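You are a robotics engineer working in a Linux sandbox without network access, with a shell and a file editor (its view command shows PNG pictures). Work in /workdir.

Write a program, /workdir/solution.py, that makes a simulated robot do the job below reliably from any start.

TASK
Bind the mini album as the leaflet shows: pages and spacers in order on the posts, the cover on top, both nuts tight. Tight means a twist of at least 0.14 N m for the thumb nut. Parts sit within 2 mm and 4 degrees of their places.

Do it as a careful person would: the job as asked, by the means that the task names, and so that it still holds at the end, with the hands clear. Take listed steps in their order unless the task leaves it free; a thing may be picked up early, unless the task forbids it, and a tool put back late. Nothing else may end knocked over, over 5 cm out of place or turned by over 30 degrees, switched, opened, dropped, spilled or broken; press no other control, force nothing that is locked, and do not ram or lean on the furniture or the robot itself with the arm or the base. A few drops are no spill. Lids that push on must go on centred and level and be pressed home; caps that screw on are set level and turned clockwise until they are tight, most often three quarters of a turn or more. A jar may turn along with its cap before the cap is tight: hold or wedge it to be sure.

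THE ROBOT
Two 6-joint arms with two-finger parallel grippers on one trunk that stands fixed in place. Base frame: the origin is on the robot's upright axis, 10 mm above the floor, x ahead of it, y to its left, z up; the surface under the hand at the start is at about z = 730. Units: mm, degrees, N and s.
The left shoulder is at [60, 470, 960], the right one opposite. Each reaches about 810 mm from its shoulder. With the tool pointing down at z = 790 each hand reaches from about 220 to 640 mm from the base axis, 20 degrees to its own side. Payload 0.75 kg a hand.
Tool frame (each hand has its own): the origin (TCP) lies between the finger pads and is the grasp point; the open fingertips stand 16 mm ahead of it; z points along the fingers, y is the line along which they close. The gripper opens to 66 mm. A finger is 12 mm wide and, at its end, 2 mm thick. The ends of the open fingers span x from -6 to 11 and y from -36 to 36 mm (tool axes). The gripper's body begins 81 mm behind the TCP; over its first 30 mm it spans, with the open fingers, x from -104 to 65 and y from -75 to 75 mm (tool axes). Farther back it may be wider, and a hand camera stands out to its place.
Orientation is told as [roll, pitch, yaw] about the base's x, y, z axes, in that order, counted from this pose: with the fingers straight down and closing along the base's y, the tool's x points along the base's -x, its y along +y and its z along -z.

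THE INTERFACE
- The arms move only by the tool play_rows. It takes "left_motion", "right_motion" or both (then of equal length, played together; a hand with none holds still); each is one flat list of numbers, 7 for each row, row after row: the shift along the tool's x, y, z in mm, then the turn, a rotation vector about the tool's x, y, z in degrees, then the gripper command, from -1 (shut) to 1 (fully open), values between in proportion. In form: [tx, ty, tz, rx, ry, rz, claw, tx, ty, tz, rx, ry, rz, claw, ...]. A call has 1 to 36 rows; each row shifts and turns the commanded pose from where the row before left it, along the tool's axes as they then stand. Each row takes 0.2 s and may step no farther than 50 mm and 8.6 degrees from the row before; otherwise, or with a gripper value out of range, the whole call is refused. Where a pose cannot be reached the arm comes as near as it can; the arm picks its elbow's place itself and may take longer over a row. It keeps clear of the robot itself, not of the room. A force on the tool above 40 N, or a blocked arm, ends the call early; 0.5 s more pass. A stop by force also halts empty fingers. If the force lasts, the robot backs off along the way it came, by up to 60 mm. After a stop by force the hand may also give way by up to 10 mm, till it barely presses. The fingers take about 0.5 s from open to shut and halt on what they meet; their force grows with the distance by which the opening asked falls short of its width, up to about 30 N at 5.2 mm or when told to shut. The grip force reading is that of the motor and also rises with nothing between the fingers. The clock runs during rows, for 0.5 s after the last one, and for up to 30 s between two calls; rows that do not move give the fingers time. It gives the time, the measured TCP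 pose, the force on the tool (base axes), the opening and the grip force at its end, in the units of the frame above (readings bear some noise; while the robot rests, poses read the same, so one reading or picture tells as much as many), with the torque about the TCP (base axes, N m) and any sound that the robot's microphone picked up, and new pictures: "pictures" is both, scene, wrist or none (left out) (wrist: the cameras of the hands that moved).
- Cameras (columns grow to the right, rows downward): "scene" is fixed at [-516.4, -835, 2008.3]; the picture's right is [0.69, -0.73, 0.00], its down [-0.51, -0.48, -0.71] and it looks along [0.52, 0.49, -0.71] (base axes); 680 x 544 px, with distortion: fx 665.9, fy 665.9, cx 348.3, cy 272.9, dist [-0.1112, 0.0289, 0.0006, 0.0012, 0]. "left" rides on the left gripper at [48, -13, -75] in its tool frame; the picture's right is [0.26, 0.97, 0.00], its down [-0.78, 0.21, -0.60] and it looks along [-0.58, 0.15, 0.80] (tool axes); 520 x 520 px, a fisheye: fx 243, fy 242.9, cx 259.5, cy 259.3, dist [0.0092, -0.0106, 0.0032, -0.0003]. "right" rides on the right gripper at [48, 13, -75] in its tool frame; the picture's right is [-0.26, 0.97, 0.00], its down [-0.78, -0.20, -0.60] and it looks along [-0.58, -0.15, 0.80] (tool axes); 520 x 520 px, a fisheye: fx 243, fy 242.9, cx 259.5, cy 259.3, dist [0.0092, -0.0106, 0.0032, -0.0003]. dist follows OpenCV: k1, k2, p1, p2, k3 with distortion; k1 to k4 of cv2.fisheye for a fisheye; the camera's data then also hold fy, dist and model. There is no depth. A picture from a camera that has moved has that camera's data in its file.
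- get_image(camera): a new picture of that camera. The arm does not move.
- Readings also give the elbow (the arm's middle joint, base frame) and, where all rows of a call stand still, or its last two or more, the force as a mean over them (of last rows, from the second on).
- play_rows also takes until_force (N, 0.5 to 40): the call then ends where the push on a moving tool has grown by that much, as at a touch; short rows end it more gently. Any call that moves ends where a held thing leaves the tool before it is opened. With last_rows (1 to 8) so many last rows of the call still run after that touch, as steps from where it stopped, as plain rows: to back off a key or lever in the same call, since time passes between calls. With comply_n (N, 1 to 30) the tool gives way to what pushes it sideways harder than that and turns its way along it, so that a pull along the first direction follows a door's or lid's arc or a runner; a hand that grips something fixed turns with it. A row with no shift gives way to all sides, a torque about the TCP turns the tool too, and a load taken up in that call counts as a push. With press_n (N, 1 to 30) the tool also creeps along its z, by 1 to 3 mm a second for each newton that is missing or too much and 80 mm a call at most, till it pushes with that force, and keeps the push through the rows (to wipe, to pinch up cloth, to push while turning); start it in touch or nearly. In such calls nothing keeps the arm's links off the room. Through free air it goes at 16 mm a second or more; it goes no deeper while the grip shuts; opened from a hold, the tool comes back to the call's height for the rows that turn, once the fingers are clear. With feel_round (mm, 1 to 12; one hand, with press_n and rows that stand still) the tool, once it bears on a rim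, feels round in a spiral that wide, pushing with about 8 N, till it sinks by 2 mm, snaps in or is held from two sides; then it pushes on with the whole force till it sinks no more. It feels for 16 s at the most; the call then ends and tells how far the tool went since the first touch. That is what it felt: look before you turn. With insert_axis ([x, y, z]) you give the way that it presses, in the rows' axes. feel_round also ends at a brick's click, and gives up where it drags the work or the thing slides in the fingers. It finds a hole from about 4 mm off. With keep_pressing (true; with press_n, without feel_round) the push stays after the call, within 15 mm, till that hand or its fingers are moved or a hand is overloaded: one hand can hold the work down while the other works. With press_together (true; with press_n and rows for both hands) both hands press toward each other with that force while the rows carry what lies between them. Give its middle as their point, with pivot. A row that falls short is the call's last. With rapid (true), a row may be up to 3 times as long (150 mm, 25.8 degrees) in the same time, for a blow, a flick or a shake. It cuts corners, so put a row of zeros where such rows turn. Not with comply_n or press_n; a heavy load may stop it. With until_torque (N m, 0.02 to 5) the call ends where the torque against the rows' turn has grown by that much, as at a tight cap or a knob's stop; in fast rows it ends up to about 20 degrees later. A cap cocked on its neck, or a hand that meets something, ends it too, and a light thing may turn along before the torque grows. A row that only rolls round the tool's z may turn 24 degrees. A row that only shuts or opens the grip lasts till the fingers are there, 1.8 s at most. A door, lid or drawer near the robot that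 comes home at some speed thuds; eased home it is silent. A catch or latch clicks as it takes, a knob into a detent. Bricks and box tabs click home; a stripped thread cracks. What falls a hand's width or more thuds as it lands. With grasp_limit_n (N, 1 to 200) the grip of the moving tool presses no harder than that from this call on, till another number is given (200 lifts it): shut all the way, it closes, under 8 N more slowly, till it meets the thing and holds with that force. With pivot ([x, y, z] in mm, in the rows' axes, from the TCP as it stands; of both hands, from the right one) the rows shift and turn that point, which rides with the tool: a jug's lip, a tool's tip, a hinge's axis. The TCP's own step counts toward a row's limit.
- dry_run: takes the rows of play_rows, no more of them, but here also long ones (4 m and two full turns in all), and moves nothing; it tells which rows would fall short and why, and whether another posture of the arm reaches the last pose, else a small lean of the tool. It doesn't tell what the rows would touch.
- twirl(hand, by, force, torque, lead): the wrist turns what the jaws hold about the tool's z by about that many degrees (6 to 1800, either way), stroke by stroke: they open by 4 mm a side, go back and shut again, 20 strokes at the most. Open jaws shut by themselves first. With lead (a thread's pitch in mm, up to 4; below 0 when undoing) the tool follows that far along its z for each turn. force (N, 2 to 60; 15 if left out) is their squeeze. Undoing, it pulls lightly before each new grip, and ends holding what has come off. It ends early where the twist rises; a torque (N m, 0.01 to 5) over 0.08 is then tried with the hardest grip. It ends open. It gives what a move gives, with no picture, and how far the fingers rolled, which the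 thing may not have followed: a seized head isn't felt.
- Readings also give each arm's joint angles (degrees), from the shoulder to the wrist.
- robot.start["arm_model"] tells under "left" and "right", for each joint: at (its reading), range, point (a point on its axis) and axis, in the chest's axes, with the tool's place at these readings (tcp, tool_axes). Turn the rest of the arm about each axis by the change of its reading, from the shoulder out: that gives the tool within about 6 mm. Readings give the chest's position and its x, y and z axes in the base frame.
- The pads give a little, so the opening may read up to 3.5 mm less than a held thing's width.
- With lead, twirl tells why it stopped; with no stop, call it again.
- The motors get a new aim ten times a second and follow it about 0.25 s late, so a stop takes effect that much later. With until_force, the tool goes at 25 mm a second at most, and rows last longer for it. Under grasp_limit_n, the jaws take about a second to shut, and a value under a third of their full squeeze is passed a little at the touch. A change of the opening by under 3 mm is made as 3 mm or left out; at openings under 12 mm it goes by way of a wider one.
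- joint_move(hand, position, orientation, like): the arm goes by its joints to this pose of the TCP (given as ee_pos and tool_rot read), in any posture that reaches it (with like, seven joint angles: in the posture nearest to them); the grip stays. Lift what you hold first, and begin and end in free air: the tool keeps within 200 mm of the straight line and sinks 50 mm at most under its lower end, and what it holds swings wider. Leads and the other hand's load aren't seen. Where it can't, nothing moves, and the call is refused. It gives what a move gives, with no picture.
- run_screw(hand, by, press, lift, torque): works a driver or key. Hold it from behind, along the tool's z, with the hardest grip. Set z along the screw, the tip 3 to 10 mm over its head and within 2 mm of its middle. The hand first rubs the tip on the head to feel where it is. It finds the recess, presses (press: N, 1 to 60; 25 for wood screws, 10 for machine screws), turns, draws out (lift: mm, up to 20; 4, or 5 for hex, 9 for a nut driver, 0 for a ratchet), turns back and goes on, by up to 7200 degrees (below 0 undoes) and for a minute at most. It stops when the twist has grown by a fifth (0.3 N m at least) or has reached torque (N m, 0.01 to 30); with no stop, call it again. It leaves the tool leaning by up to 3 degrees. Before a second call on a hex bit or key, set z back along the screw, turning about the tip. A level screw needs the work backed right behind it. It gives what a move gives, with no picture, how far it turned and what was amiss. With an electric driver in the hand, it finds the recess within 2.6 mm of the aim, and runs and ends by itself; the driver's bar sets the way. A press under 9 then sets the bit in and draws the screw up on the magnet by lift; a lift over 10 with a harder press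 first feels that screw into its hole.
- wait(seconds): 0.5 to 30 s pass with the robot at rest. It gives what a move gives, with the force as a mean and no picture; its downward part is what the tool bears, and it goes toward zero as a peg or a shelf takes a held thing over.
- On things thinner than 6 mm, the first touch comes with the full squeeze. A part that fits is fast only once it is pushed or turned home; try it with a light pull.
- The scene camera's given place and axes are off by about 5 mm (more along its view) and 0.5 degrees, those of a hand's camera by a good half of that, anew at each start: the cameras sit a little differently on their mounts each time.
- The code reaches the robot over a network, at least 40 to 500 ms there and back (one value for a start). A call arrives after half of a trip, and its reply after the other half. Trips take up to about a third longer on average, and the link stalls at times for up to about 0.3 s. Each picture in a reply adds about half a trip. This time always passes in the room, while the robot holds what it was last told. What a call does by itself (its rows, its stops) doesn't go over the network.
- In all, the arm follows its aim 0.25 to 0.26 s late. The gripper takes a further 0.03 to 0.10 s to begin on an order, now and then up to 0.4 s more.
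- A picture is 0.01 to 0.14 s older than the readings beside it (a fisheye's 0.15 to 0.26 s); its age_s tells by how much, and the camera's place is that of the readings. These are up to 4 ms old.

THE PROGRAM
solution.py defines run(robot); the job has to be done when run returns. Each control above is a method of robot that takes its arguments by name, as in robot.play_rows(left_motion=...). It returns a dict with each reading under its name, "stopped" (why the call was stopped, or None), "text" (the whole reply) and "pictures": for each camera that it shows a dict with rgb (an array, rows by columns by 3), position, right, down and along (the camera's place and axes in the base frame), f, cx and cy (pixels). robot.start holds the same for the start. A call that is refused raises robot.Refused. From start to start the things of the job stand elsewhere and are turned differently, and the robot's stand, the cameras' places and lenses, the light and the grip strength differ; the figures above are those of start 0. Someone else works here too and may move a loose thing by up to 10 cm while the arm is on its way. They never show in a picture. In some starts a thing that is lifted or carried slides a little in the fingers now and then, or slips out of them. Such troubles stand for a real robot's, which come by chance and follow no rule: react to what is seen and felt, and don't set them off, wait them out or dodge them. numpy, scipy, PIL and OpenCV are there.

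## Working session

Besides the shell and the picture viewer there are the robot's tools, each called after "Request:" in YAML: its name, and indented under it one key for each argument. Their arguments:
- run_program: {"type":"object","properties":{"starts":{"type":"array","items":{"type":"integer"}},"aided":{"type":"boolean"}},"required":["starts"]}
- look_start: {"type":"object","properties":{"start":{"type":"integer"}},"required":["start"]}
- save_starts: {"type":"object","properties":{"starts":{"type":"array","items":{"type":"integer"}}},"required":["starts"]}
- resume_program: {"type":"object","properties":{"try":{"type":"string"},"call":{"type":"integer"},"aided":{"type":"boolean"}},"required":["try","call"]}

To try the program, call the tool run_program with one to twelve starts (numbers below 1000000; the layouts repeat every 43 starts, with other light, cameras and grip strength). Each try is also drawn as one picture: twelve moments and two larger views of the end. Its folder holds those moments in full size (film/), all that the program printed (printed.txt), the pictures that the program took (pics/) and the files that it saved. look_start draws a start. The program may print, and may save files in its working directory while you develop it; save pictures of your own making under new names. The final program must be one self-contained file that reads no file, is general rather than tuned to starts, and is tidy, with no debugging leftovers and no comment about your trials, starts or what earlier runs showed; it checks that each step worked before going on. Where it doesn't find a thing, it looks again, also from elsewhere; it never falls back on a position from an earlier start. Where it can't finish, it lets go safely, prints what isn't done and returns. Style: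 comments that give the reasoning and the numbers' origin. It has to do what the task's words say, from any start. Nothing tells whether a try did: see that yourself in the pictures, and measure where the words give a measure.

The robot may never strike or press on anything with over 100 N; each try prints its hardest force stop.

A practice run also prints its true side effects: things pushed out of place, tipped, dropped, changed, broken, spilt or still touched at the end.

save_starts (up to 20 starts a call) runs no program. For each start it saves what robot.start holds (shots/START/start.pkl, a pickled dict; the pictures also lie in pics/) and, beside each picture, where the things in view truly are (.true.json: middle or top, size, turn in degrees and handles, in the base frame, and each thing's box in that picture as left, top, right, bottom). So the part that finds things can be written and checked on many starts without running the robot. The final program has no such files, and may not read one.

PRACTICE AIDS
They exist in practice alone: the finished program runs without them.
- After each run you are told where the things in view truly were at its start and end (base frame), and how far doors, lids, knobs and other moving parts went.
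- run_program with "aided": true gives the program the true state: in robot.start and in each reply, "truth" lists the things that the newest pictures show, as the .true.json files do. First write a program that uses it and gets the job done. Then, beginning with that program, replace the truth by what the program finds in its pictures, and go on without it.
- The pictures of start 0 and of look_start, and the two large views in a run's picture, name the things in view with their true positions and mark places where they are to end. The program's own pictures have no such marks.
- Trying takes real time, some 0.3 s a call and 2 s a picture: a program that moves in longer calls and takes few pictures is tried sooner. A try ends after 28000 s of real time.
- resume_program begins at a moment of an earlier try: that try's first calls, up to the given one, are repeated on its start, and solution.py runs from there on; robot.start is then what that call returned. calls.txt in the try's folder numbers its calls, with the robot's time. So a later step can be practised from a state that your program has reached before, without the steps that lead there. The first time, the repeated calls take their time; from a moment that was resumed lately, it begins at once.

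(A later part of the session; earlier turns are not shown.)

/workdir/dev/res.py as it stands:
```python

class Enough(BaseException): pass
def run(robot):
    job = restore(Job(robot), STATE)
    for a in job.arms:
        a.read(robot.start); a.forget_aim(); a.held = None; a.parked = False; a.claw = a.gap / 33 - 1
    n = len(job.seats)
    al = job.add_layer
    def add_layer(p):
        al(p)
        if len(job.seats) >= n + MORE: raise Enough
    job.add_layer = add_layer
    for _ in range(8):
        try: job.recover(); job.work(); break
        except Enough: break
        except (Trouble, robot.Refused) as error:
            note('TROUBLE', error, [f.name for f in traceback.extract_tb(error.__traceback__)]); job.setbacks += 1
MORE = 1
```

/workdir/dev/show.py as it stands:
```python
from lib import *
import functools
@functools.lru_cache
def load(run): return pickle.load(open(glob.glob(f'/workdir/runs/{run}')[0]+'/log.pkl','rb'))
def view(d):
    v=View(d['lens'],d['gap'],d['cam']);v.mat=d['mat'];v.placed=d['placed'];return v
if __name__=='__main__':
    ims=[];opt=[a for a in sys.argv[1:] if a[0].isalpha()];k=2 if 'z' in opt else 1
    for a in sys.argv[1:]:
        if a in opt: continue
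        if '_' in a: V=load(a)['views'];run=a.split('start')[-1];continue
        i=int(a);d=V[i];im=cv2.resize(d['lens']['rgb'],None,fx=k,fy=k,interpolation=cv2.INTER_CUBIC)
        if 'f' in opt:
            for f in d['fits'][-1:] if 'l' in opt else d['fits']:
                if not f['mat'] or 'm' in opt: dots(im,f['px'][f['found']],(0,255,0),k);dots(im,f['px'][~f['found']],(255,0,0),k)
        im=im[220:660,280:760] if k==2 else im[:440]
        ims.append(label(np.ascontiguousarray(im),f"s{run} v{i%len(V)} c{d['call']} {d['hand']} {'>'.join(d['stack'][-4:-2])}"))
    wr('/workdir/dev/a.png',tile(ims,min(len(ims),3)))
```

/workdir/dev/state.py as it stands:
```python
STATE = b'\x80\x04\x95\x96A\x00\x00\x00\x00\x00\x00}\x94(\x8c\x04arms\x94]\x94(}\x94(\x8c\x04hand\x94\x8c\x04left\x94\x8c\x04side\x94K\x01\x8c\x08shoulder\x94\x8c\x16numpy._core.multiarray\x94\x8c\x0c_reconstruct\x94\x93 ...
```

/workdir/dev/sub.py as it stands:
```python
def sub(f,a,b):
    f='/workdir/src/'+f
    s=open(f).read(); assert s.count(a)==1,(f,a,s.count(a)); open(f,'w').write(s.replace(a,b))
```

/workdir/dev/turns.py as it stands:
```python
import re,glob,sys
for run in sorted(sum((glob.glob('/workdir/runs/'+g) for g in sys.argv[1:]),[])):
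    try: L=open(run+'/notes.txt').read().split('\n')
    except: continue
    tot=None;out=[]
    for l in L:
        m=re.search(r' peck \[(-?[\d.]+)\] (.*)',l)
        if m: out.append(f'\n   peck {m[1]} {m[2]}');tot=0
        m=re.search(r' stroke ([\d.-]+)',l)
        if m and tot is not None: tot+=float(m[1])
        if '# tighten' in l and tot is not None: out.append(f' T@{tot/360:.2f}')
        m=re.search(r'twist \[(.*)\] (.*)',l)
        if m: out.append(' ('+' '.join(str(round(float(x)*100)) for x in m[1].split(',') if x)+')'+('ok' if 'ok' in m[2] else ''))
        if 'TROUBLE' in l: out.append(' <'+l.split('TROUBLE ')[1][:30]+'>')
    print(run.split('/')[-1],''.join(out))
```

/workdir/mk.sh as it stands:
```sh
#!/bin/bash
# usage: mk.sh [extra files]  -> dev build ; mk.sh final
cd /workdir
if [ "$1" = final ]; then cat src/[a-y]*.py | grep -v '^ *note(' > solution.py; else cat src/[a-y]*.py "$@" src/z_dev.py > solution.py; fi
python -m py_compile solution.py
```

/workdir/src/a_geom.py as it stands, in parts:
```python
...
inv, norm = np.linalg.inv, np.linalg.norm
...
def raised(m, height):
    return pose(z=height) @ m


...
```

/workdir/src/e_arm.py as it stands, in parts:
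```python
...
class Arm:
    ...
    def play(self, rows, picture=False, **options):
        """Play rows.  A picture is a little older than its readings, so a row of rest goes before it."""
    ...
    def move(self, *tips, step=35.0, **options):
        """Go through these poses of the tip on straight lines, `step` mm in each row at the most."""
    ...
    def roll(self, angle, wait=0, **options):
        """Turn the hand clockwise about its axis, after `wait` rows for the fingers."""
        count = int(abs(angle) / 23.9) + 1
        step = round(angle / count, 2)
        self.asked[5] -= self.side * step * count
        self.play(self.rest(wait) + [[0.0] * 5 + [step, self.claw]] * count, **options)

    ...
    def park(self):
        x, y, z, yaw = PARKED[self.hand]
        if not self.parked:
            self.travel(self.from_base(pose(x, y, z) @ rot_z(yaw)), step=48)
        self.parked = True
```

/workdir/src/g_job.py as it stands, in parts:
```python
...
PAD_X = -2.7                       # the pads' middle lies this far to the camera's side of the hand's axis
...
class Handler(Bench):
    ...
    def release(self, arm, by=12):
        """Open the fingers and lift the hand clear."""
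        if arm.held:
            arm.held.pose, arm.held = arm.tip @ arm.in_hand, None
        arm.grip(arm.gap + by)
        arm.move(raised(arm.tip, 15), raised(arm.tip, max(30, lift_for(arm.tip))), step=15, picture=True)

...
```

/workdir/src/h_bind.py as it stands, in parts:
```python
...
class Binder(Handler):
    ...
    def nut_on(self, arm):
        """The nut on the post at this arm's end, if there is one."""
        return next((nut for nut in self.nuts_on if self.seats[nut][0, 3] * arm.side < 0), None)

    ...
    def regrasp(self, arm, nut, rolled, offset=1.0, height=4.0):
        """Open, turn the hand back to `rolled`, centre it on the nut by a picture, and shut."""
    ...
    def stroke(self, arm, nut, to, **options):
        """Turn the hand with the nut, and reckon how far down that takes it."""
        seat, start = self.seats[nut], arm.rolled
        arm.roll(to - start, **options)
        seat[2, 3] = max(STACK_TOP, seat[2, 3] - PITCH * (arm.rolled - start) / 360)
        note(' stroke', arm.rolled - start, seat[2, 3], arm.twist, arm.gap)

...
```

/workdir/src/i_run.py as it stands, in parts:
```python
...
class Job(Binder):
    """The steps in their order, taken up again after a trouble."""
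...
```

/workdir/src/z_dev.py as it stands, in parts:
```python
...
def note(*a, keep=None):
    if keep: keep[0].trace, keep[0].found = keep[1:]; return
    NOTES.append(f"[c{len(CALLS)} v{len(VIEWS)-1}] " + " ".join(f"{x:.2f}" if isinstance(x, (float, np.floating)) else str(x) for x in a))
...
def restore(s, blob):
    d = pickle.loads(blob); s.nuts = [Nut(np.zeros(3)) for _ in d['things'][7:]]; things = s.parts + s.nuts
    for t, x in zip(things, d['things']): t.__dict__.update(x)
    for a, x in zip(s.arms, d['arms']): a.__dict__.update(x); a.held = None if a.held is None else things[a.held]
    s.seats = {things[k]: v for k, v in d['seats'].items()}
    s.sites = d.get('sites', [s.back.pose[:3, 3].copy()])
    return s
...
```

```bash
cd /workdir && cat st.sh; sed -n 236,268p runs/054_start57/notes.txt | cut -c1-150 | grep -v "  nut " | head -20; ./st.sh 054_start57 279 && ./mk.sh dev/state.py dev/res.py; sed -n 277,282p runs/054_start57/calls.txt | cut -c1-120
```

```text
#!/bin/bash
# st.sh run call -> dev/state.py
cd /workdir; python - "$@" <<'P'
import sys,pickle,glob
S=pickle.load(open(glob.glob(f'runs/{sys.argv[1]}')[0]+'/log.pkl','rb'))['snaps'];print(sorted(S))
open('dev/state.py','w').write(f'STATE = {S[int(sys.argv[2])]!r}\n')
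P
[c212 v70]   regrasp [-1.18  0.95  0.36  0.15  0.27 -0.  ]
[c213 v70]           [-0.98  0.29  0.39 -0.    0.18  0.29]
[c224 v70]    twist [0.16, 0.15, 0.14, 0.14, 0.11, 0.1, 0.04, 0.09, 0.11, 0.12] 18.50
[c225 v71]   album 0.91 0.89 [-0.54  0.78  0.27  0.01  0.01 -0.06]
[c225 v71]   holder [65.38 -6.01 21.74] -1.55
[c225 v71]   regrasp [ 0.76 -0.35  0.31 -0.27 -0.05 -0.  ]
[c225 v71]           [ 0.76 -0.35  0.31 -0.27 -0.05 -0.  ]
[c236 v71]    twist [0.15, 0.19, 0.18, 0.18, 0.19, 0.17, 0.1, 0.08, 0.06, 0.1] 18.70
[c237 v72]   album 0.91 0.89 [-0.31  1.41  0.26  0.01  0.   -0.13]
[c237 v72]   holder [65.21 -6.56 21.74] -1.67
[c237 v72]   regrasp [-0.42 -0.62  0.2  -0.22  0.01  0.  ]
[c237 v72]           [-0.42 -0.62  0.2  -0.22  0.01  0.  ]
[c248 v72]    twist [0.13, 0.17, 0.18, 0.2, 0.15, 0.11, 0.16, 0.03, 0.11, 0.1] 18.70
[c249 v73]   album 0.97 0.83 [ 0.9   1.01  0.67 -0.15  0.03 -0.22]
[c249 v73]   holder [63.73 -7.45 21.77] -1.89
[c249 v73]   regrasp [-0.17 -1.33 -1.74  0.1  -0.31  0.  ]
[c250 v73]           [ 0.05 -1.13 -1.96  0.13 -0.37  0.06]
[c252 v73]    !! play_rows stopped in row 2 (left hand): the torque grew by the amount asked; the commanded pose is now the measured one {'stopped in 
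[c252 v73]  stroke 9.02 21.55 -0.07 17.70
[c253 v73] # tighten
[8, 20, 27, 33, 42, 48, 56, 65, 71, 79, 85, 90, 97, 102, 108, 114, 117, 123, 128, 131, 140, 147, 153, 182, 248, 253, 261, 265, 271, 276, 281, 286, 291, 297, 302]
277 594.7 s play_rows
278 599.7 s play_rows
279 603.1 s play_rows
280 605.7 s play_rows
281 609.2 s play_rows
282 613.7 s play_rowsTraceback (most recent call last):
  File "<stdin>", line 3, in <module>
KeyError: 279
```

```bash
cd /workdir && ./st.sh 054_start57 276 >/dev/null && ./mk.sh dev/state.py dev/res.py; python dev/turns.py '054_*' | cut -c1-220; sed -n 268,365p src/h_bind.py; sed -n 214,262p runs/054_start57/notes.txt | grep "stroke\|twist\|tight" | cut -c1-150
```

```text
054_start52  <the right arm was stopped (sto>
   peck -5.28 [ 1.43  0.26 -5.28  0.09 -0.04 -0.15] T@5.86 (19 15 13 9 11 17 16 27 18 17) (19 23 25 28)ok
   peck -4.85 [ 0.34 -0.53 -4.85 -0.1  -0.13  0.04] T@5.98 (16 16 26 20 19 30 30)ok
054_start53  <the right arm was stopped (sto> <the right arm was stopped (sto>
   peck -5.78 [-0.13  0.96 -5.78 -0.03  0.04  0.31] T@5.87 (25 24 16 12 8 27 27)ok
   peck -5.4 [ 0.32  1.15 -5.4   0.19  0.16  0.06] T@5.97 (9 18 23 17 20 24 26 28)ok
054_start54  <the left arm was stopped (stop> <the left arm was stopped (stop>
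   peck -5.16 [-0.38 -0.61 -5.16 -0.04  0.08 -0.41] T@6.08 (13 17 16 13 19 16 14 15 9 14) (10 18 20 25 19 27)ok
   peck -5.06 [-0.83 -0.74 -5.06 -0.19  0.2  -0.21] T@6.06 (21 20 25 19 22 13 16 9 8 3) (-1 17 28 25)ok
054_start55 
   peck -4.85 [-0.48  0.37 -4.85  0.01  0.16  0.28] T@6.10 (22 21 24 28 19 23 27 10 8 12) (11 8 18 18 31 25)ok
   peck -4.6 [ 0.51  0.06 -4.6  -0.22  0.05  0.13] T@5.87 (15 16 10 7 8 11 15 16 16 16) (19 14 14 16 24 20 21 21 14 11) (14 8 10 15 18 20 20 23 28)ok
054_start56 
   peck -4.81 [-1.44  0.29 -4.81 -0.08 -0.11  0.04] T@6.04 (24 23 20 18 18 14 11 5 12 14) (15 17 16 21 24 17 14 14 10 6) (7 12 17 19 22 22 26 22 15 12) (9 7 12 14 18 18 20 23 25)ok
   peck -5.1 [ 0.17 -0.17 -5.1   0.08  0.05 -0.1 ] T@6.00 (17 15 11 15 0 9 21 29 31)ok
054_start57 
   peck -5.5 [ 0.4  -0.01 -5.5   0.23  0.   -0.13] T@5.91 (17 18 13 14 10 10 14 11 14 18) (20 16 13 13 11 6 10 8 15 21) (16 15 14 14 11 10 4 9 11 12) (15 19 18 18 19 17 10 8 6 10) (13 17 18 20 15 11 16 3 11 10) T@5.93 (3
054_start58 
   peck -5.3 [ 0.7  -0.28 -5.3  -0.05 -0.12  0.11] T@5.88 (3 2 7 15 14 23 19 25 25 29) (25 30)ok
   peck -5.29 [ 3.21  4.62 -5.29  0.2  -0.47 -0.27] T@5.94 (19 20 34 21 25 26 27)ok
054_start59 
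   peck -5.68 [-1.32 -0.83 -5.68 -0.04  0.06  0.04] T@5.90 (10 11 13 11 15 16 16 21 22 19) (25 18 26)ok
   peck -4.15 [-0.73  0.47 -4.15 -0.13 -0.06  0.03] T@6.32 (14 24 9 16 13 12 20 21 25 20) (26 21 28)ok
054_start60  <a nut is not where it was ['ru> <a nut is not where it was ['ru>
   peck -5.12 [-0.11 -1.04 -5.12 -0.06  0.19 -0.03] T@5.86 (14 18 14 19 16 11 12 14 15 18) (20 16 30 34)ok
   peck -4.78 [-0.7  -0.32 -4.78 -0.03  0.28 -0.41] T@5.94 (7 11 17 27 21 22 20 32 34)ok
054_start61 
   peck -6.24 [ 0.96  0.34 -6.24  0.31  0.08  0.04] T@5.92 (19 20 16 18 18 18 20 25 25 32) (31 29)ok
   peck -5.64 [-1.02  0.12 -5.64 -0.14 -0.   -0.03] T@6.00 (17 16 22 19 26 30)ok
        other.park()

    def steady(self, arm, nut):
        """Press on the album's end, leaning out of the circle that the other hand sweeps."""
        spot, relief = self.back.pose @ pose(-66 * arm.side, -7, STACK_TOP), self.relief()

        def cost(tip):
            clearance = norm((apply(tip, hand_points(0)) - nut.middle)[hand_points(0)[:, 2] > 90, :2], axis=1).min()
            return self.effort(arm, raised(tip, 2), relief) + 3 * max(0, 135 - clearance) + tilt_of(tip) / 2

        tip = min((spot @ rot_z(90 - (90 - turn) * arm.side) @ rot_y(-lean) @ pose(-CORNER_X)
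                   for turn in range(-45, 31, 5) for lean in (42, 45, 48, 51)), key=cost)
        note('steady', cost(tip), to_six(tip))
        arm.grip(0, 0)
        arm.travel(pose(*-60 * unit(tip[:2, 0]), 70) @ tip, raised(tip, 25), picture=True)
        self.look(arm)
        arm.move(raised(tip, 3), step=8)
        arm.sink(arm.tip[2, 3] - tip[2, 3] + 1)
        arm.press(HOLD / 2)
        arm.press(HOLD)
        note('  pressed', to_six(inv(tip) @ arm.tip), arm.reply[arm.hand + '_ft_force'])
        if arm.tip[2, 3] < tip[2, 3] - 5:
            raise Trouble("the album was not under the hand that should hold it")

    def regrasp(self, arm, nut, rolled, offset=1.0, height=4.0):
        """Open, turn the hand back to `rolled`, centre it on the nut by a picture, and shut."""
        arm.grip(NUT_WIDTH + 15, 0)
        arm.roll(rolled - arm.rolled, wait=2, picture=True)
        for _ in range(3):
            self.set_album(self.back.pose)
            view = self.look(arm)
            leeway, post = 9 if self.locate_album(view) else 15, nut.middle      # beside the post it is 12 mm off
            if not self.locate(view, nut) or norm(nut.middle - post) > leeway:
                raise Trouble("the nut is not on its post")
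            self.set_album(pose(*nut.middle - post) @ self.back.pose)
            holder = apply(inv(self.back.pose) @ arm.other.tip, (CORNER_X, 0, 0))
            note('  holder', holder, yaw_of(self.back.pose))
            if (abs(holder[:2]) > self.back.half - 1).any():
                raise Trouble("the album slid from under the hand that holds it")
            tip = pose(*nut.pose[:3, 3]) @ rot_z(yaw_of(arm.tip)) @ pose(offset, 0, height)
            high, floor = arm.tip[2, 3] - tip[2, 3], self.back.pose[2, 3] + STACK_TOP + 1
            if high > 19:
                arm.move(raised(tip, 15), step=8, picture=True)
                continue
            if arm.tip[2, 3] < floor + 0.7:                     # fingertips on the cover would drag the album round
                arm.move(raised(tip, 6), raised(tip, 1), step=4)
            elif high > 3:
                arm.move(tip, step=4)
            note('  regrasp', to_six(inv(tip) @ arm.tip))
            arm.settle(tip, 1.3, 3, above=3)
            note('         ', to_six(inv(tip) @ arm.tip))
            if apart(arm.tip, tip) < 2 and arm.tip[2, 3] > floor:
                break
        self.close(arm, nut, NUT_WIDTH)

    def screw(self, arm, nut):
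        """Run a nut down in strokes of 290 degrees till the twist rises, then tighten it."""
        seat, shakes = self.seats[nut], [1.0, 1.3, 1.6]
        for _ in range(16):
            if arm.claw > -1:
                self.regrasp(arm, nut, -145)
            self.stroke(arm, nut, 145, until_torque=0.1)
            if arm.reply["stopped"] or arm.twist > 0.12:
                arm.other.press(HOLD)                          # a stop takes the other hand's push off
                if seat[2, 3] > STACK_TOP + 0.6 and shakes:    # too early: shake the cover off the post's ledge
                    self.regrasp(arm, nut, 30)
                    self.stroke(arm, nut, -145)
                    arm.other.dither(shakes.pop(0))
                    continue
                if self.tighten(arm, nut):
                    seat[2, 3], nut.tight = STACK_TOP, True
                    return
            arm.grip(NUT_WIDTH + 15, 0)
        raise Trouble("a nut does not get tight")

    def stroke(self, arm, nut, to, **options):
        """Turn the hand with the nut, and reckon how far down that takes it."""
        seat, start = self.seats[nut], arm.rolled
        arm.roll(to - start, **options)
        seat[2, 3] = max(STACK_TOP, seat[2, 3] - PITCH * (arm.rolled - start) / 360)
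        note(' stroke', arm.rolled - start, seat[2, 3], arm.twist, arm.gap)

    def tighten(self, arm, nut):
        """Turn a seated nut on in small steps, held in the middle of the pads.  Returns whether it is tight."""
        for wanted in TWIST - np.array([0, 0.01, 0.03, 0.05, 0.07]):    # a weak grip slips short of the full twist
            self.regrasp(arm, nut, -60, -PAD_X, 2.8)
            twists = [0, 0]
            while len(twists) < 12 and arm.gap > NUT_WIDTH - 2.8:      # any narrower, it is leaving the pads
                arm.roll(5)
                twists.append(arm.twist)
                if np.median(twists[-3:]) >= wanted:
                    note('   twist', twists[2:], arm.gap, 'ok')
                    arm.roll(12)                               # 0.003 N m a degree, against the readings' noise
                    return True
            note('   twist', twists[2:], arm.gap)
            if np.median(twists[-5:]) < 0.08:                  # not seated yet
                break
        return False
[c181 v67]  stroke 287.08 21.57 -0.07 18.50
[c182 v67] # tighten
[c197 v68]    twist [0.17, 0.18, 0.13, 0.14, 0.1, 0.1, 0.14, 0.11, 0.14, 0.18] 19.00
[c211 v69]    twist [0.2, 0.16, 0.13, 0.13, 0.11, 0.06, 0.1, 0.08, 0.15, 0.21] 18.70
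[c224 v70]    twist [0.16, 0.15, 0.14, 0.14, 0.11, 0.1, 0.04, 0.09, 0.11, 0.12] 18.50
[c236 v71]    twist [0.15, 0.19, 0.18, 0.18, 0.19, 0.17, 0.1, 0.08, 0.06, 0.1] 18.70
[c248 v72]    twist [0.13, 0.17, 0.18, 0.2, 0.15, 0.11, 0.16, 0.03, 0.11, 0.1] 18.70
[c252 v73]  stroke 9.02 21.55 -0.07 17.70
[c253 v73] # tighten
```

Request:
resume_program:
  try: "054_start57"
  call: 276

```text
start 57: the program ran to its end; ended at 823 s after 95 calls; force stops 0; side effects: none; picture: runs/055_start57/film.png
truly, at the start (base frame, mm): album back cover middle [509.0, 50.0, 775.0], turned -93.0 degrees; album page middle [544.0, -157.0, 763.0], turned -93.0 degrees; spacer strip middle [401.0, 262.0, 762.0], turned -93.0 degrees; album page middle [477.0, 257.0, 763.0], turned -93.0 degrees; spacer strip middle [378.0, -148.0, 762.0], turned -93.0 degrees; album page middle [567.0, 252.0, 762.0], turned -93.0 degrees; album front cover middle [458.0, -152.0, 762.0], turned -93.0 degrees; thumb nut middle [655.0, 53.0, 750.0], turned 110.0 degrees; thumb nut middle [319.0, 225.0, 759.0], turned -143.0 degrees; album project board middle [449.0, 54.0, 752.0], turned -93.0 degrees
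truly, at the end (base frame, mm): album back cover middle [313.0, 0.0, 767.0], turned -100.0 degrees; album page middle [310.0, 1.0, 758.0], turned -100.0 degrees; album page middle [310.0, 1.0, 764.0], turned -100.0 degrees; album page middle [310.0, 1.0, 769.0], turned -100.0 degrees; album front cover middle [314.0, 1.0, 772.0], turned -100.0 degrees; thumb nut middle [322.0, -57.0, 780.0], turned 129.0 degrees; thumb nut middle [340.0, 52.0, 780.0], turned -172.0 degrees; album project board middle [449.0, 54.0, 752.0], turned -93.0 degrees; battery light bar middle [496.0, -535.0, 760.0], turned -93.0 degrees; tree layer middle [542.0, -538.0, 802.0], turned -93.0 degrees; scalloped mount middle [590.0, -540.0, 802.0], turned -93.0 degrees; grass layer middle [641.0, -543.0, 802.0], turned -93.0 degrees; sky layer middle [686.0, -546.0, 802.0], turned -93.0 degrees; light box case middle [555.0, -744.0, 805.0], turned -93.0 degrees
```

```bash
cd /workdir && sed -n 256,266p runs/054_start57/notes.txt | cut -c1-170; grep "stroke" runs/054_start57/notes.txt | cut -c1-100; grep -v "  nut \|album 0\|holder\|regrasp\|^\[c[0-9]* v[0-9]*\]      " runs/055_start57/notes.txt | cut -c1-200; sed -n 1,12p src/h_bind.py; grep -n "NUT_" src/b_kit.py | head
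```

```text
[c252 v73]    !! play_rows stopped in row 2 (left hand): the torque grew by the amount asked; the commanded pose is now the measured one {'stopped in row 2 (left hand)': 
[c252 v73]  stroke 9.02 21.55 -0.07 17.70
[c253 v73] # tighten
[c254 v74]   album 0.93 0.90 [-4.15 -0.13  0.23  0.01 -0.01  0.68]
[c254 v74]   nut 1.29 [   3.61 -107.13   28.55] [ 0.64 -0.81 -0.  ]
[c254 v74]   holder [67.43 -7.17 21.74] -1.21
[c254 v74]   regrasp [-1.24 -2.01 -0.99 -0.07  0.12  0.  ]
[c255 v74]           [ 0.03 -1.15 -1.07 -0.07  0.13 -0.11]
[c260 v74]    twist [0.03, 0.14, 0.36, 0.29] 18.50 ok
[c265 v74] # add_nut
[c268 v77]   examine 3 [-10.23 205.59  -2.47] [0.02 0.04 1.  ] 1.16
[c154 v60]  stroke 111.30 25.77 0.02 19.00
[c159 v61]  stroke 288.23 25.17 -0.01 18.20
[c164 v62]  stroke 288.08 24.57 0.08 17.70
[c167 v63]  stroke 288.42 23.97 -0.01 19.00
[c172 v64]  stroke 288.19 23.37 0.06 17.90
[c175 v65]  stroke 288.01 22.77 0.04 18.70
[c178 v66]  stroke 288.11 22.17 0.02 18.70
[c181 v67]  stroke 287.08 21.57 -0.07 18.50
[c252 v73]  stroke 9.02 21.55 -0.07 17.70
[c2 v0] # add_nut
[c5 v3]   examine 3 [-10.32 205.39  -2.36] [0.01 0.05 1.  ] 1.19
[c5 v3]   plan thumb nut inf None
[c5 v3]   plan thumb nut 93.30 ('left', array([ -8.29, 210.15,  -1.32,  29.09, -44.05,  62.38]), array([135.76, -72.56,   0.51,  -3.81,   3.38,  36.85]))
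[c10 v5]   at [-0.06 -0.64  0.06 -0.1   0.36 -0.03]
[c20 v10]   examine 3 [136.25 -68.51   6.73] [ 0.13 -0.03  0.99] 1.48
[c20 v10]   plan thumb nut 0.66 ('right', array([135.52, -67.83,   3.  ,   0.  ,   0.  , 136.87]), array([136.25, -68.51,   0.  ,   0.  ,   0.  ,  36.87]))
[c23 v12]   at [-0.39 -0.81 -0.74 -0.09  0.05 -0.2 ]
[c25 v13] # thread
[c28 v15]   hover [-0.57 -0.47  2.57 -0.29 -0.06 -0.09]
[c29 v15]    down 4 -0.73 -0.90
[c30 v16]  peck [-4.88] [-0.86 -0.3  -4.88 -0.3  -0.07 -0.05]
[c31 v16] steady 42.47 [  -1.52 -132.15   27.3    -2.73  -47.95   -6.12]
[c36 v17]   pressed [ 1.37  0.91 -1.01  0.37 -0.37  0.51] [1.1, -1.8, 15.0]
[c36 v17] # screw
[c37 v17]  stroke 173.54 25.64 0.07 17.90
[c40 v18]  stroke 287.98 25.04 -0.06 19.00
[c43 v19]  stroke 287.99 24.44 0.10 18.20
[c46 v20]  stroke 288.00 23.84 0.05 18.70
[c49 v21]  stroke 288.03 23.24 -0.03 19.00
[c57 v23]  stroke 288.39 22.64 0.09 18.50
[c62 v24]  stroke 287.81 22.04 0.08 19.00
[c65 v25]    !! play_rows stopped in row 11 (right hand): the torque grew by the amount asked; the commanded pose is now the measured one {'stopped in row 11 (right hand)': 'the torque grew by the amo
[c65 v25]  stroke 227.27 21.56 -0.15 17.90
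[c66 v25] # tighten
[c80 v26]    twist [0.11, 0.14, 0.19, 0.2, 0.2, 0.18, 0.26, 0.23, 0.23, 0.27] 18.20
[c88 v27]    twist [0.3, 0.19, 0.29] 18.20 ok
[c95 v28]   album 1.00 0.98 [-0.69 -1.83  0.53 -0.01 -0.02 -1.65]
[c95 v28] cpu 4.69


# ---------------------------------------------------------------- binding

# A nut drops 4.7 mm onto its post, then takes six turns of 0.75 mm down to the cover.
STACK_TOP, NUT_ENTRY, PITCH = 21.5, 4.7, 0.75
# 0.14 N m are asked for.  The reading also holds some 0.05 of the wrist's own friction and 0.03 of
# noise.  It is taken right after a turn, before the pads creep and let the twist off.
TWIST = 0.26
HOLD = 9.0                         # N on the album; that twist pushes its far end aside with 2 N


18:NUT_R, NUT_WIDTH, NUT_TOP = 10.0, 19.5, 14.0
19:NUT_PROFILE = ((0.0, 5.8), (3.7, 9.75), (12.5, 9.75), (14.0, 8.8))      # height and radius of its rims
93:    name, bodies = "thumb nut", [box((-NUT_R, -NUT_R, 0), (NUT_R, NUT_R, NUT_TOP))]
100:        self.pose = frame(middle - axis * NUT_TOP / 2, axis, np.cross(axis, [0.8, 0.6, 1e-3]))
104:        return apply(self.pose, UP * NUT_TOP / 2)
110:    return max((NUT_TOP / 2 - z) * c + r * s for z, r in NUT_PROFILE)
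```

```bash
cd /workdir/dev && cat > tw.py <<'E'
from show import *
for run in sorted(sum((glob.glob('/workdir/runs/'+g) for g in sys.argv[1:]),[])):
    run=run.split('/')[-1];L=load(run);o=[]
    for h in('left','right'):
        free,back,tw,ff=[],[],[],[]
        for c in L['calls']:
            if c[0]!='play_rows' or h+'_motion' not in c[1] or not isinstance(c[2],dict): continue
            r=np.reshape(c[1][h+'_motion'],(-1,7));t=c[2][h+'_ft_torque'][2]
            if abs(r[:,:5]).max()>0: continue
            if c[1].get('until_torque') and not c[2]['stopped']: free.append(t)
            if len(r)==1 and r[0,5]==5: tw.append(t);ff.append(c[2][h+'_finger_force'])
        if tw:
            m=[np.median(tw[k:k+3]) for k in range(len(tw)-2)]
            o.append(f'{h[0]} free {np.mean(free):5.2f} grip {np.mean(ff):5.1f} n {len(tw):3d} mean {np.mean(tw):.2f} top {np.sort(m)[-3:].round(2)}')
    print(run,' | '.join(o));load.cache_clear()
E
python tw.py '052*' '053*' '054*'
```

```text
052_start23 l free  0.07 grip  32.0 n  12 mean 0.20 top [0.25 0.27 0.27] | r free  0.02 grip  32.1 n   9 mean 0.19 top [0.23 0.25 0.26]
052_start24 l free  0.04 grip  33.0 n   7 mean 0.20 top [0.19 0.19 0.26] | r free  0.05 grip  33.2 n  12 mean 0.23 top [0.25 0.26 0.26]
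052_start26 l free  0.04 grip  33.0 n   7 mean 0.22 top [0.21 0.22 0.26] | r free  0.03 grip  32.9 n  13 mean 0.20 top [0.22 0.26 0.28]
052_start27 l free  0.06 grip  32.8 n   5 mean 0.21 top [0.16 0.24 0.27] | r free  0.05 grip  33.0 n  10 mean 0.22 top [0.23 0.25 0.28]
052_start28 l free  0.04 grip  33.1 n  10 mean 0.17 top [0.24 0.24 0.26] | r free  0.03 grip  33.0 n   3 mean 0.24 top [0.26]
052_start29 l free  0.06 grip  28.0 n  26 mean 0.16 top [0.21 0.21 0.25] | r free  0.06 grip  28.0 n   7 mean 0.20 top [0.2  0.21 0.27]
053_start24 l free  0.02 grip  33.1 n   6 mean 0.25 top [0.22 0.25 0.3 ] | r free  0.03 grip  33.1 n  22 mean 0.18 top [0.23 0.25 0.29]
053_start43 l free  0.04 grip  26.1 n  29 mean 0.14 top [0.19 0.19 0.24] | r free  0.02 grip  26.0 n  23 mean 0.15 top [0.22 0.22 0.29]
053_start44 l free  0.05 grip  22.1 n  25 mean 0.17 top [0.23 0.23 0.25] | r free  0.04 grip  22.0 n  32 mean 0.17 top [0.22 0.22 0.23]
053_start45 l free  0.03 grip  33.2 n   8 mean 0.22 top [0.24 0.25 0.31] | r free  0.03 grip  33.0 n  14 mean 0.18 top [0.22 0.23 0.3 ]
053_start46 l free  0.06 grip  28.0 n  13 mean 0.19 top [0.23 0.23 0.25] | r free  0.02 grip  28.0 n  13 mean 0.20 top [0.24 0.24 0.25]
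053_start47 l free  0.05 grip  22.1 n  42 mean 0.14 top [0.19 0.23 0.23] | r free  0.02 grip  22.0 n  18 mean 0.16 top [0.2  0.24 0.28]
053_start48 l free  0.04 grip  25.9 n  15 mean 0.19 top [0.25 0.25 0.25] | r free  0.04 grip  26.0 n   7 mean 0.20 top [0.24 0.25 0.26]
053_start49 l free  0.03 grip  32.0 n   5 mean 0.21 top [0.15 0.2  0.3 ] | r free  0.04 grip  32.0 n  24 mean 0.17 top [0.21 0.23 0.23]
053_start50 l free  0.05 grip  32.9 n  10 mean 0.17 top [0.23 0.24 0.26] | r free  0.04 grip  33.0 n   8 mean 0.16 top [0.24 0.24 0.26]
053_start51 l free  0.04 grip  29.1 n  23 mean 0.18 top [0.23 0.23 0.27] | r free  0.02 grip  29.2 n   3 mean 0.25 top [0.26]
054_start52 l free  0.05 grip  33.0 n  14 mean 0.18 top [0.19 0.23 0.25] | r free  0.06 grip  32.9 n   7 mean 0.22 top [0.2 0.2 0.3]
054_start53 l free  0.04 grip  33.0 n   7 mean 0.20 top [0.16 0.24 0.27] | r free  0.05 grip  33.1 n   8 mean 0.21 top [0.2  0.24 0.26]
054_start54 l free  0.04 grip  22.0 n  16 mean 0.17 top [0.2  0.2  0.25] | r free  0.04 grip  21.9 n  14 mean 0.16 top [0.21 0.22 0.25]
054_start55 l free  0.05 grip  33.1 n  16 mean 0.19 top [0.24 0.24 0.25] | r free  0.04 grip  33.0 n  29 mean 0.16 top [0.21 0.21 0.23]
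054_start56 l free  0.03 grip  27.1 n  39 mean 0.16 top [0.22 0.23 0.23] | r free  0.02 grip  26.8 n   9 mean 0.16 top [0.15 0.21 0.29]
054_start57 l free  0.03 grip  21.0 n  54 mean 0.14 top [0.18 0.18 0.29]
054_start58 l free  0.03 grip  32.9 n  12 mean 0.18 top [0.25 0.25 0.29] | r free  0.04 grip  33.2 n   7 mean 0.25 top [0.25 0.25 0.26]
054_start59 l free  0.03 grip  28.1 n  13 mean 0.17 top [0.21 0.22 0.25] | r free  0.04 grip  27.9 n  13 mean 0.19 top [0.21 0.25 0.26]
054_start60 l free  0.05 grip  26.9 n  14 mean 0.18 top [0.18 0.2  0.3 ] | r free  0.03 grip  27.0 n   9 mean 0.21 top [0.22 0.22 0.32]
054_start61 l free  0.05 grip  33.0 n  12 mean 0.23 top [0.25 0.31 0.31] | r free  0.03 grip  33.1 n   6 mean 0.22 top [0.19 0.22 0.26]
```

```bash
cd /workdir && ls -t dev/*.py | head -20; grep -l truth dev/*.py; cat $(ls -t $(grep -l "'truth'\|\"truth\"" dev/*.py) | head -1); sed -n 1,66p src/z_dev.py | grep -n "def " 
```

```text
dev/tw.py
dev/state.py
dev/q57.py
dev/sim.py
dev/js.py
dev/p6.py
dev/jumps.py
dev/p5.py
dev/p4.py
dev/exp.py
dev/p3.py
dev/ed3.py
dev/p2.py
dev/ed2.py
dev/res.py
dev/ed1.py
dev/p1.py
dev/e8.py
dev/m3.py
dev/e7.py
dev/exp.py
dev/lib.py
dev/sim.py
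dev/t11.py
dev/t13.py
dev/t9.py
dev/u1.py
dev/u2.py
dev/u4.py
dev/w1.py
dev/w5.py
dev/w6.py
dev/x_res.py
dev/y6.py
def run(robot):
    job = restore(Job(robot), STATE)
    for arm in job.arms:
        nut = job.nut_on(arm)
        def yaw():
            p = np.array(arm.reply[arm.hand + '_ee_pos'])
            ts = [t for t in robot.last.get('truth') or [] if 'nut' in str(t.get('name', t))]
            if not ts: return None
            return min(ts, key=lambda t: norm(np.array(t['centre'])[:2] - p[:2]))
        def tw(n=3):
            t = [arm.twist]
            for k in range(n): arm.play(arm.rest(1), picture=k == n - 1); t.append(arm.twist)
            y = yaw()
            return round(float(arm.rolled)), int(100 * t[0]), int(round(100 * np.mean(t[1:]))), y and int(y['yaw']), arm.gap
        arm.other.park(); arm.grip(NUT_WIDTH + 16, 0)
        arm.travel(pose(*nut.middle + UP * 30) @ rot_z(arm.bearing(nut.middle)))
        note('FREE', tw())
        job.steady(arm.other, nut)
        for k in range(2):
            job.regrasp(arm, nut, -60, -PAD_X, 2.8)
            out = [tw()]
            for _ in range(12):
                if arm.gap < NUT_WIDTH - 2.8: break
                arm.roll(8); out.append(tw())
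            note('TIGHTEN', out)
        job.release(arm); note('FREE', tw()); arm.other.move(raised(arm.other.tip, 35), step=12); arm.other.park()
7:def note(*a, keep=None):
11:    def __init__(s, r): s._r = r; s.start = r.start; s.Refused = r.Refused; s.last = r.start
12:    def __getattr__(s, n):
14:        def g(**k):
22:def picture(self):
31:def fit_init(self, view, seen, shape, *a, **k):
35:def slim(v):
39:def snap(s):
45:def restore(s, blob):
52:def snapped(name):
54:    def g(s, *a, **k):
59:def run(robot):
```

```bash
cd /workdir && cat > dev/exp2.py <<'E'
def run(robot):
    job = restore(Job(robot), STATE)
    arm = job.arms[0]; nut = job.nut_on(arm)
    def yaw():
        p = np.array(arm.reply[arm.hand + '_ee_pos'])
        ts = [t for t in robot.last.get('truth') or [] if 'nut' in str(t.get('name', t))]
        if not ts: return None
        return min(ts, key=lambda t: norm(np.array(t['centre'])[:2] - p[:2]))
    def tw():
        t = arm.twist
        arm.play([], picture=True)
        y = yaw()
        return round(float(arm.rolled)), int(100 * t), y and int(y['yaw']), arm.gap
    for k in range(7):
        if k: job.regrasp(arm, nut, -145)
        job.stroke(arm, nut, 145, until_torque=0.1)
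    job.regrasp(arm, nut, -145)
    out = [tw()]
    for _ in range(14): arm.roll(20); out.append(tw())
    note('EXP last', out)
    for k in range(2):
        job.regrasp(arm, nut, -60, -PAD_X, 2.8)
        out = [tw()]
        for _ in range(2):
            for _ in range(5): arm.roll(5); out.append(int(100 * arm.twist))
            out.append(tw())
        note('EXP slow', out)
    for k in range(2):
        job.regrasp(arm, nut, -60, -PAD_X, 2.8)
        out = [tw()]
        for _ in range(2): arm.roll(23.8 * (k + 1)); out.append(tw())
        note('EXP fast', out)
    job.release(arm); arm.other.move(raised(arm.other.tip, 35), step=12); arm.other.park()
E
./st.sh 054_start57 153 >/dev/null && ./mk.sh dev/state.py dev/exp2.py
```

```text
(no output)
```

Request:
resume_program:
  try: "054_start57"
  call: 153
  aided: true

```text
start 57: the program ran to its end; ended at 537 s after 106 calls; force stops 0; side effects: none; picture: runs/056_start57/film.png
truly, at the start (base frame, mm): album back cover middle [509.0, 50.0, 775.0], turned -93.0 degrees; album page middle [544.0, -157.0, 763.0], turned -93.0 degrees; spacer strip middle [401.0, 262.0, 762.0], turned -93.0 degrees; album page middle [477.0, 257.0, 763.0], turned -93.0 degrees; spacer strip middle [378.0, -148.0, 762.0], turned -93.0 degrees; album page middle [567.0, 252.0, 762.0], turned -93.0 degrees; album front cover middle [458.0, -152.0, 762.0], turned -93.0 degrees; thumb nut middle [655.0, 53.0, 750.0], turned 110.0 degrees; thumb nut middle [319.0, 225.0, 759.0], turned -143.0 degrees; album project board middle [449.0, 54.0, 752.0], turned -93.0 degrees
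truly, at the end (base frame, mm): album back cover middle [319.0, -1.0, 767.0], turned -94.0 degrees; album page middle [315.0, -1.0, 758.0], turned -95.0 degrees; album page middle [315.0, -1.0, 764.0], turned -95.0 degrees; album page middle [316.0, -1.0, 769.0], turned -94.0 degrees; album front cover middle [319.0, -1.0, 772.0], turned -94.0 degrees; thumb nut middle [655.0, 53.0, 750.0], turned 110.0 degrees; thumb nut middle [341.0, 53.0, 780.0], turned -160.0 degrees; album project board middle [449.0, 54.0, 752.0], turned -93.0 degrees; battery light bar middle [496.0, -535.0, 760.0], turned -93.0 degrees; tree layer middle [542.0, -538.0, 802.0], turned -93.0 degrees; scalloped mount middle [590.0, -540.0, 802.0], turned -93.0 degrees; grass layer middle [641.0, -543.0, 802.0], turned -93.0 degrees; sky layer middle [686.0, -546.0, 802.0], turned -93.0 degrees; light box case middle [555.0, -744.0, 805.0], turned -93.0 degrees
```

```bash
cd /workdir && grep "EXP\|stroke" runs/056_start57/notes.txt | cut -c1-500
```

```text
[c1 v-1]  stroke 111.31 25.77 0.01 19.00
[c6 v0]  stroke 287.60 25.17 0.05 18.20
[c10 v1]  stroke 288.21 24.57 -0.02 17.70
[c14 v2]  stroke 288.20 23.97 0.05 19.00
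[c17 v3]  stroke 288.62 23.37 0.02 17.90
[c20 v4]  stroke 288.31 22.77 -0.02 19.00
[c23 v5]  stroke 289.08 22.16 -0.01 18.20
[c54 v6] EXP last [(-144, -5, 140, 18.7), (-125, 6, 121, 18.7), (-105, 4, 101, 18.7), (-85, 2, 81, 18.7), (-65, 5, 61, 18.7), (-45, 0, 41, 18.7), (-25, 7, 22, 18.7), (-5, 8, 2, 18.7), (15, 5, -17, 18.5), (35, 4, -37, 18.5), (55, 9, -57, 18.5), (75, 8, -77, 18.5), (95, 10, -90, 18.2), (115, 14, -109, 18.2), (135, 15, -129, 18.2)]
[c72 v7] EXP slow [(-59, -2, -129, 19.0), 7, 7, 15, 15, 16, (-35, 16, -136, 18.5), 19, 14, 22, 17, 12, (-10, 12, -147, 19.0)]
[c88 v8] EXP slow [(-59, 4, -147, 18.7), 13, 13, 15, 11, 15, (-35, 15, -152, 19.0), 6, 3, 19, 12, 23, (-10, 23, -155, 18.7)]
[c95 v9] EXP fast [(-59, -3, -155, 18.5), (-36, 12, -156, 19.0), (-13, 21, -157, 18.5)]
[c102 v10] EXP fast [(-59, -3, -157, 18.5), (-12, 16, -158, 18.5), (36, 17, -160, 18.5)]
```

```bash
cd /workdir/dev && python - <<'E'
from sub import sub
sub('h_bind.py','''        for wanted in TWIST - np.array([0, 0.01, 0.03, 0.05, 0.07]):    # a weak grip slips short of the full twist
''','''        most = 0
        for wanted in TWISTS:
''')
sub('h_bind.py','''                if np.median(twists[-3:]) >= wanted:
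''','''                most = max(most, np.median(twists[-3:]))
                if most >= wanted:
''')
sub('h_bind.py','''# 0.003 N m a degree, against the readings' noise''','''# a little more, against the readings' noise''')
sub('h_bind.py','''# 0.14 N m are asked for.  The reading also holds some 0.05 of the wrist's own friction and 0.03 of
# noise.  It is taken right after a turn, before the pads creep and let the twist off.
TWIST = 0.26
''','''# 0.14 N m are asked for.  The reading also holds 0.03 of the wrist's own friction and as much noise.
# It is taken right after a turn, before the pads creep and let the twist off.  A weak grip slips
# short of a wide margin, so each new grasp asks for less, down to the bare 0.17.
TWISTS = (0.26, 0.25, 0.23, 0.21, 0.19, 0.17)
''')
E
grep -n "TWIST" ../src/*.py sim.py | cut -c1-100; cd ..; grep -n -B6 -A8 "TROUBLE" runs/054_start60/notes.txt | cut -c1-190 | head -50; sed -n 196,230p src/f_bench.py
```

```text
../src/h_bind.py:10:TWISTS = (0.26, 0.25, 0.23, 0.21, 0.19, 0.17)
../src/h_bind.py:354:        for wanted in TWISTS:
210-[c186 v73]   spot [-181.52  -27.89    7.  ] 0.80 0.77 165.55
211-[c186 v73]   spot [ 156.83 -120.75    7.  ] 0.77 0.51 434.54
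212-[c186 v73]   spot [ 155.99 -120.63    7.  ] 0.70 0.49 433.73
213-[c186 v73]   spot [168.95  31.78   7.  ] 0.32 -0.67 460.89
214-[c186 v73]   spot [-109.74   18.21   15.  ] 0.29 -0.05 220.69
215-[c186 v73]   nuts [(array([-210.08,  -78.29,    7.  ]), np.float64(1.24)), (array([ 155.99, -120.63,    7.  ]), np.float64(0.6)), (array([-181.52,  -27.89,    7.  ]), np.float64(0.57))]
216:[c186 v73] TROUBLE a nut is not where it was ['run', 'work', 'g', 'add_nut', 'fetch_nut', 'examine']
217-[c187 v74]   album 0.99 0.98 [ 0.29 -0.78  0.19  0.01 -0.04  0.22]
218-[c187 v74] # add_nut
219-[c190 v77]   examine 3 [-207.47  -81.15  -32.67] [-0.58 -0.78 -0.25] -0.57
220-[c190 v77]   spot [-182.69  -32.38    7.  ] 1.00 1.36 163.92
221-[c190 v77]   spot [-183.    -35.12    7.  ] 0.91 0.98 165.84
222-[c190 v77]   spot [ 155.55 -120.54    7.  ] 0.77 0.49 435.96
223-[c190 v77]   spot [ 154.15 -120.49    7.  ] 0.67 0.50 434.63
224-[c190 v77]   spot [-111.42   15.91   15.  ] 0.31 -0.15 221.54
225-[c190 v77]   spot [-194.02 -130.82   28.  ] 0.30 -0.08 139.71
226-[c190 v77]   nuts [(array([-182.69,  -32.38,    7.  ]), np.float64(1.93)), (array([ 154.15, -120.49,    7.  ]), np.float64(0.58))]
227:[c190 v77] TROUBLE a nut is not where it was ['run', 'work', 'g', 'add_nut', 'fetch_nut', 'examine']
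228-[c191 v78]   album 1.00 0.98 [-0.23  0.12  0.2   0.01 -0.03 -0.07]
229-[c191 v78] # add_nut
230-[c194 v81]   examine 3 [-182.64  -31.1     6.18] [-0.01 -0.06  1.  ] 1.44
231-[c194 v81]   plan thumb nut 30.77 ('left', array([-182.41,  -30.13,    3.  ,    0.  ,    0.  ,   76.87]), array([-182.64,  -31.1 ,    0.  ,    0.  ,    0.  ,   36.87]))
232-[c195 v82]   nut 1.39 [-182.78  -31.92    7.  ] [-0.15 -0.82 -0.  ]
233-[c196 v83]   nut 1.46 [-182.82  -31.82    7.  ] [-0.04  0.1  -0.  ]
234-[c198 v83]   at [ 0.08 -0.47  0.26 -0.2   0.08  0.17]
235-[c199 v84]   nut 1.25 [-1.82 -0.06  3.77] [ 0.04 -0.06 -0.  ]
    def search_nuts(self, views=(), near=(0, 100)):
        """Find the loose nuts anew.  Glare can hide one in a view, so the views' scores add up."""
        self.nuts, scores, sure = self.nuts_on, {}, []
        covered = self.parts[-1] in self.seats                  # then a nut may have been dropped on the album
        hidden = corners(self.nuts) + (self.tabs if covered else corners(self.parts))
        ground, wooden = self.relief(self.nuts + self.parts * (not covered)), self.risers + corners(self.parts)
        for view in chain(views, self.outlooks(np.array(near))):
            for middle, score in nut_spots(view.masked(view.mat, hidden), ground, wooden):
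                nut = next((nut for nut in scores if norm((nut.middle - middle)[:2]) < 16), None) or Nut(middle)
                if score > scores.get(nut, 0):
                    nut.set(middle, UP)
                scores[nut] = scores.get(nut, 0) + score - 0.2
            sure = [nut for nut in sorted(scores, key=scores.get, reverse=True) if scores[nut] > 0.45]
            if len(self.nuts + sure) >= 2:
                break
        self.nuts += sure
        note('  nuts', [(nut.middle, round(scores.get(nut, 0), 2)) for nut in self.nuts])

    def examine(self, nut):
        """Find how a loose nut lies: it may be tilted, on its side or upside down."""
        views = list(self.close_views(nut.middle, 50, (45, -60, -10)))
        middle, axis, score = fit_nut(views, nut.middle) if len(views) > 1 else (None, None, 0)
        note('  examine', len(views), middle, axis, score)
        if score < 0.55 or any(norm((other.middle - middle)[:2]) < 14 for other in self.nuts if other is not nut):
            self.search_nuts(views, nut.middle)
            raise Trouble("a nut is not where it was")
        if abs(axis[2]) > 0.97:                         # the fit is good to some 8 degrees
            axis = UP * np.sign(axis[2])
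            around = height_at(self.relief([nut]), middle + box((-3, -3, 0), (3, 3, 0))) + NUT_TOP / 2
            middle[2] = around[abs(around - middle[2]).argmin()]
        nut.set(middle, axis)

    # ---- the album

    @property
```

```bash
cd /workdir && ./mk.sh && cd dev && timeout 550 python sim.py 1 5 8 9 12 13 14 18 19 20 | cut -c1-200
```

```text
 1 ok bac:r16 blu:r0 fir:r0 yel:l0 sec:l0 gre:l8 fro:r0 thu:l30 ->0 thu:l0 thu:r0 c245 p87 3s
 5 ok thu:r0 ->0 bac:r0 blu:r0 fir:r0 yel:l0 sec:l0 gre:l0 fro:r0 thu:l40 ->100 thu:l45 ->0 thu:l0 thu:r0 c273 p101 4s
 8 ok thu:l0 ->0 bac:l0 blu:r0 fir:r0 yel:l0 sec:l0 gre:l0 fro:r0 thu:l0 thu:l25 ->0 thu:r0 c261 p94 3s
 9 ok bac:r8 blu:r0 fir:r0 yel:l0 sec:l0 gre:l0 fro:r0 thu:r32 ->5 thu:l0 thu:r20 ->0 thu:r0 c259 p94 4s
      right examine>close_views>view_from>travel>move hand -18 [138.4 190.4  61.7] held 99 other 409
12 ok bac:l0 blu:r16 fir:r0 yel:l0 sec:l0 gre:l0 fro:r0 thu:l20 ->0 thu:l0 thu:r45 ->0 thu:r0 c259 p94 3s
13 ok bac:r16 blu:r0 fir:r0 yel:l0 sec:l0 gre:l0 fro:r0 thu:r35 ->0 thu:l0 thu:r0 c244 p87 3s
14 ok bac:l16 blu:r0 fir:r0 yel:l0 sec:l0 gre:l0 fro:r0 thu:l0 thu:l50 ->5 thu:r0 c245 p87 2s
18 ok bac:r8 blu:r0 fir:r0 yel:l8 sec:l0 gre:l30T gre:r0 fro:r0 thu:r45 ->0 thu:l0 thu:r18 ->0 thu:r0 c268 p99 4s
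19 ok bac:l0 blu:r30 fir:r0 yel:l0 sec:l0 gre:l0 fro:r0 thu:l0 thu:l30 ->0 thu:r0 c245 p87 2s
20 ok bac:r24 blu:r0 fir:r0 yel:l0 sec:l0 gre:l16 fro:r0 thu:l0 thu:r40 ->0 thu:r0 c242 p87 2s
```

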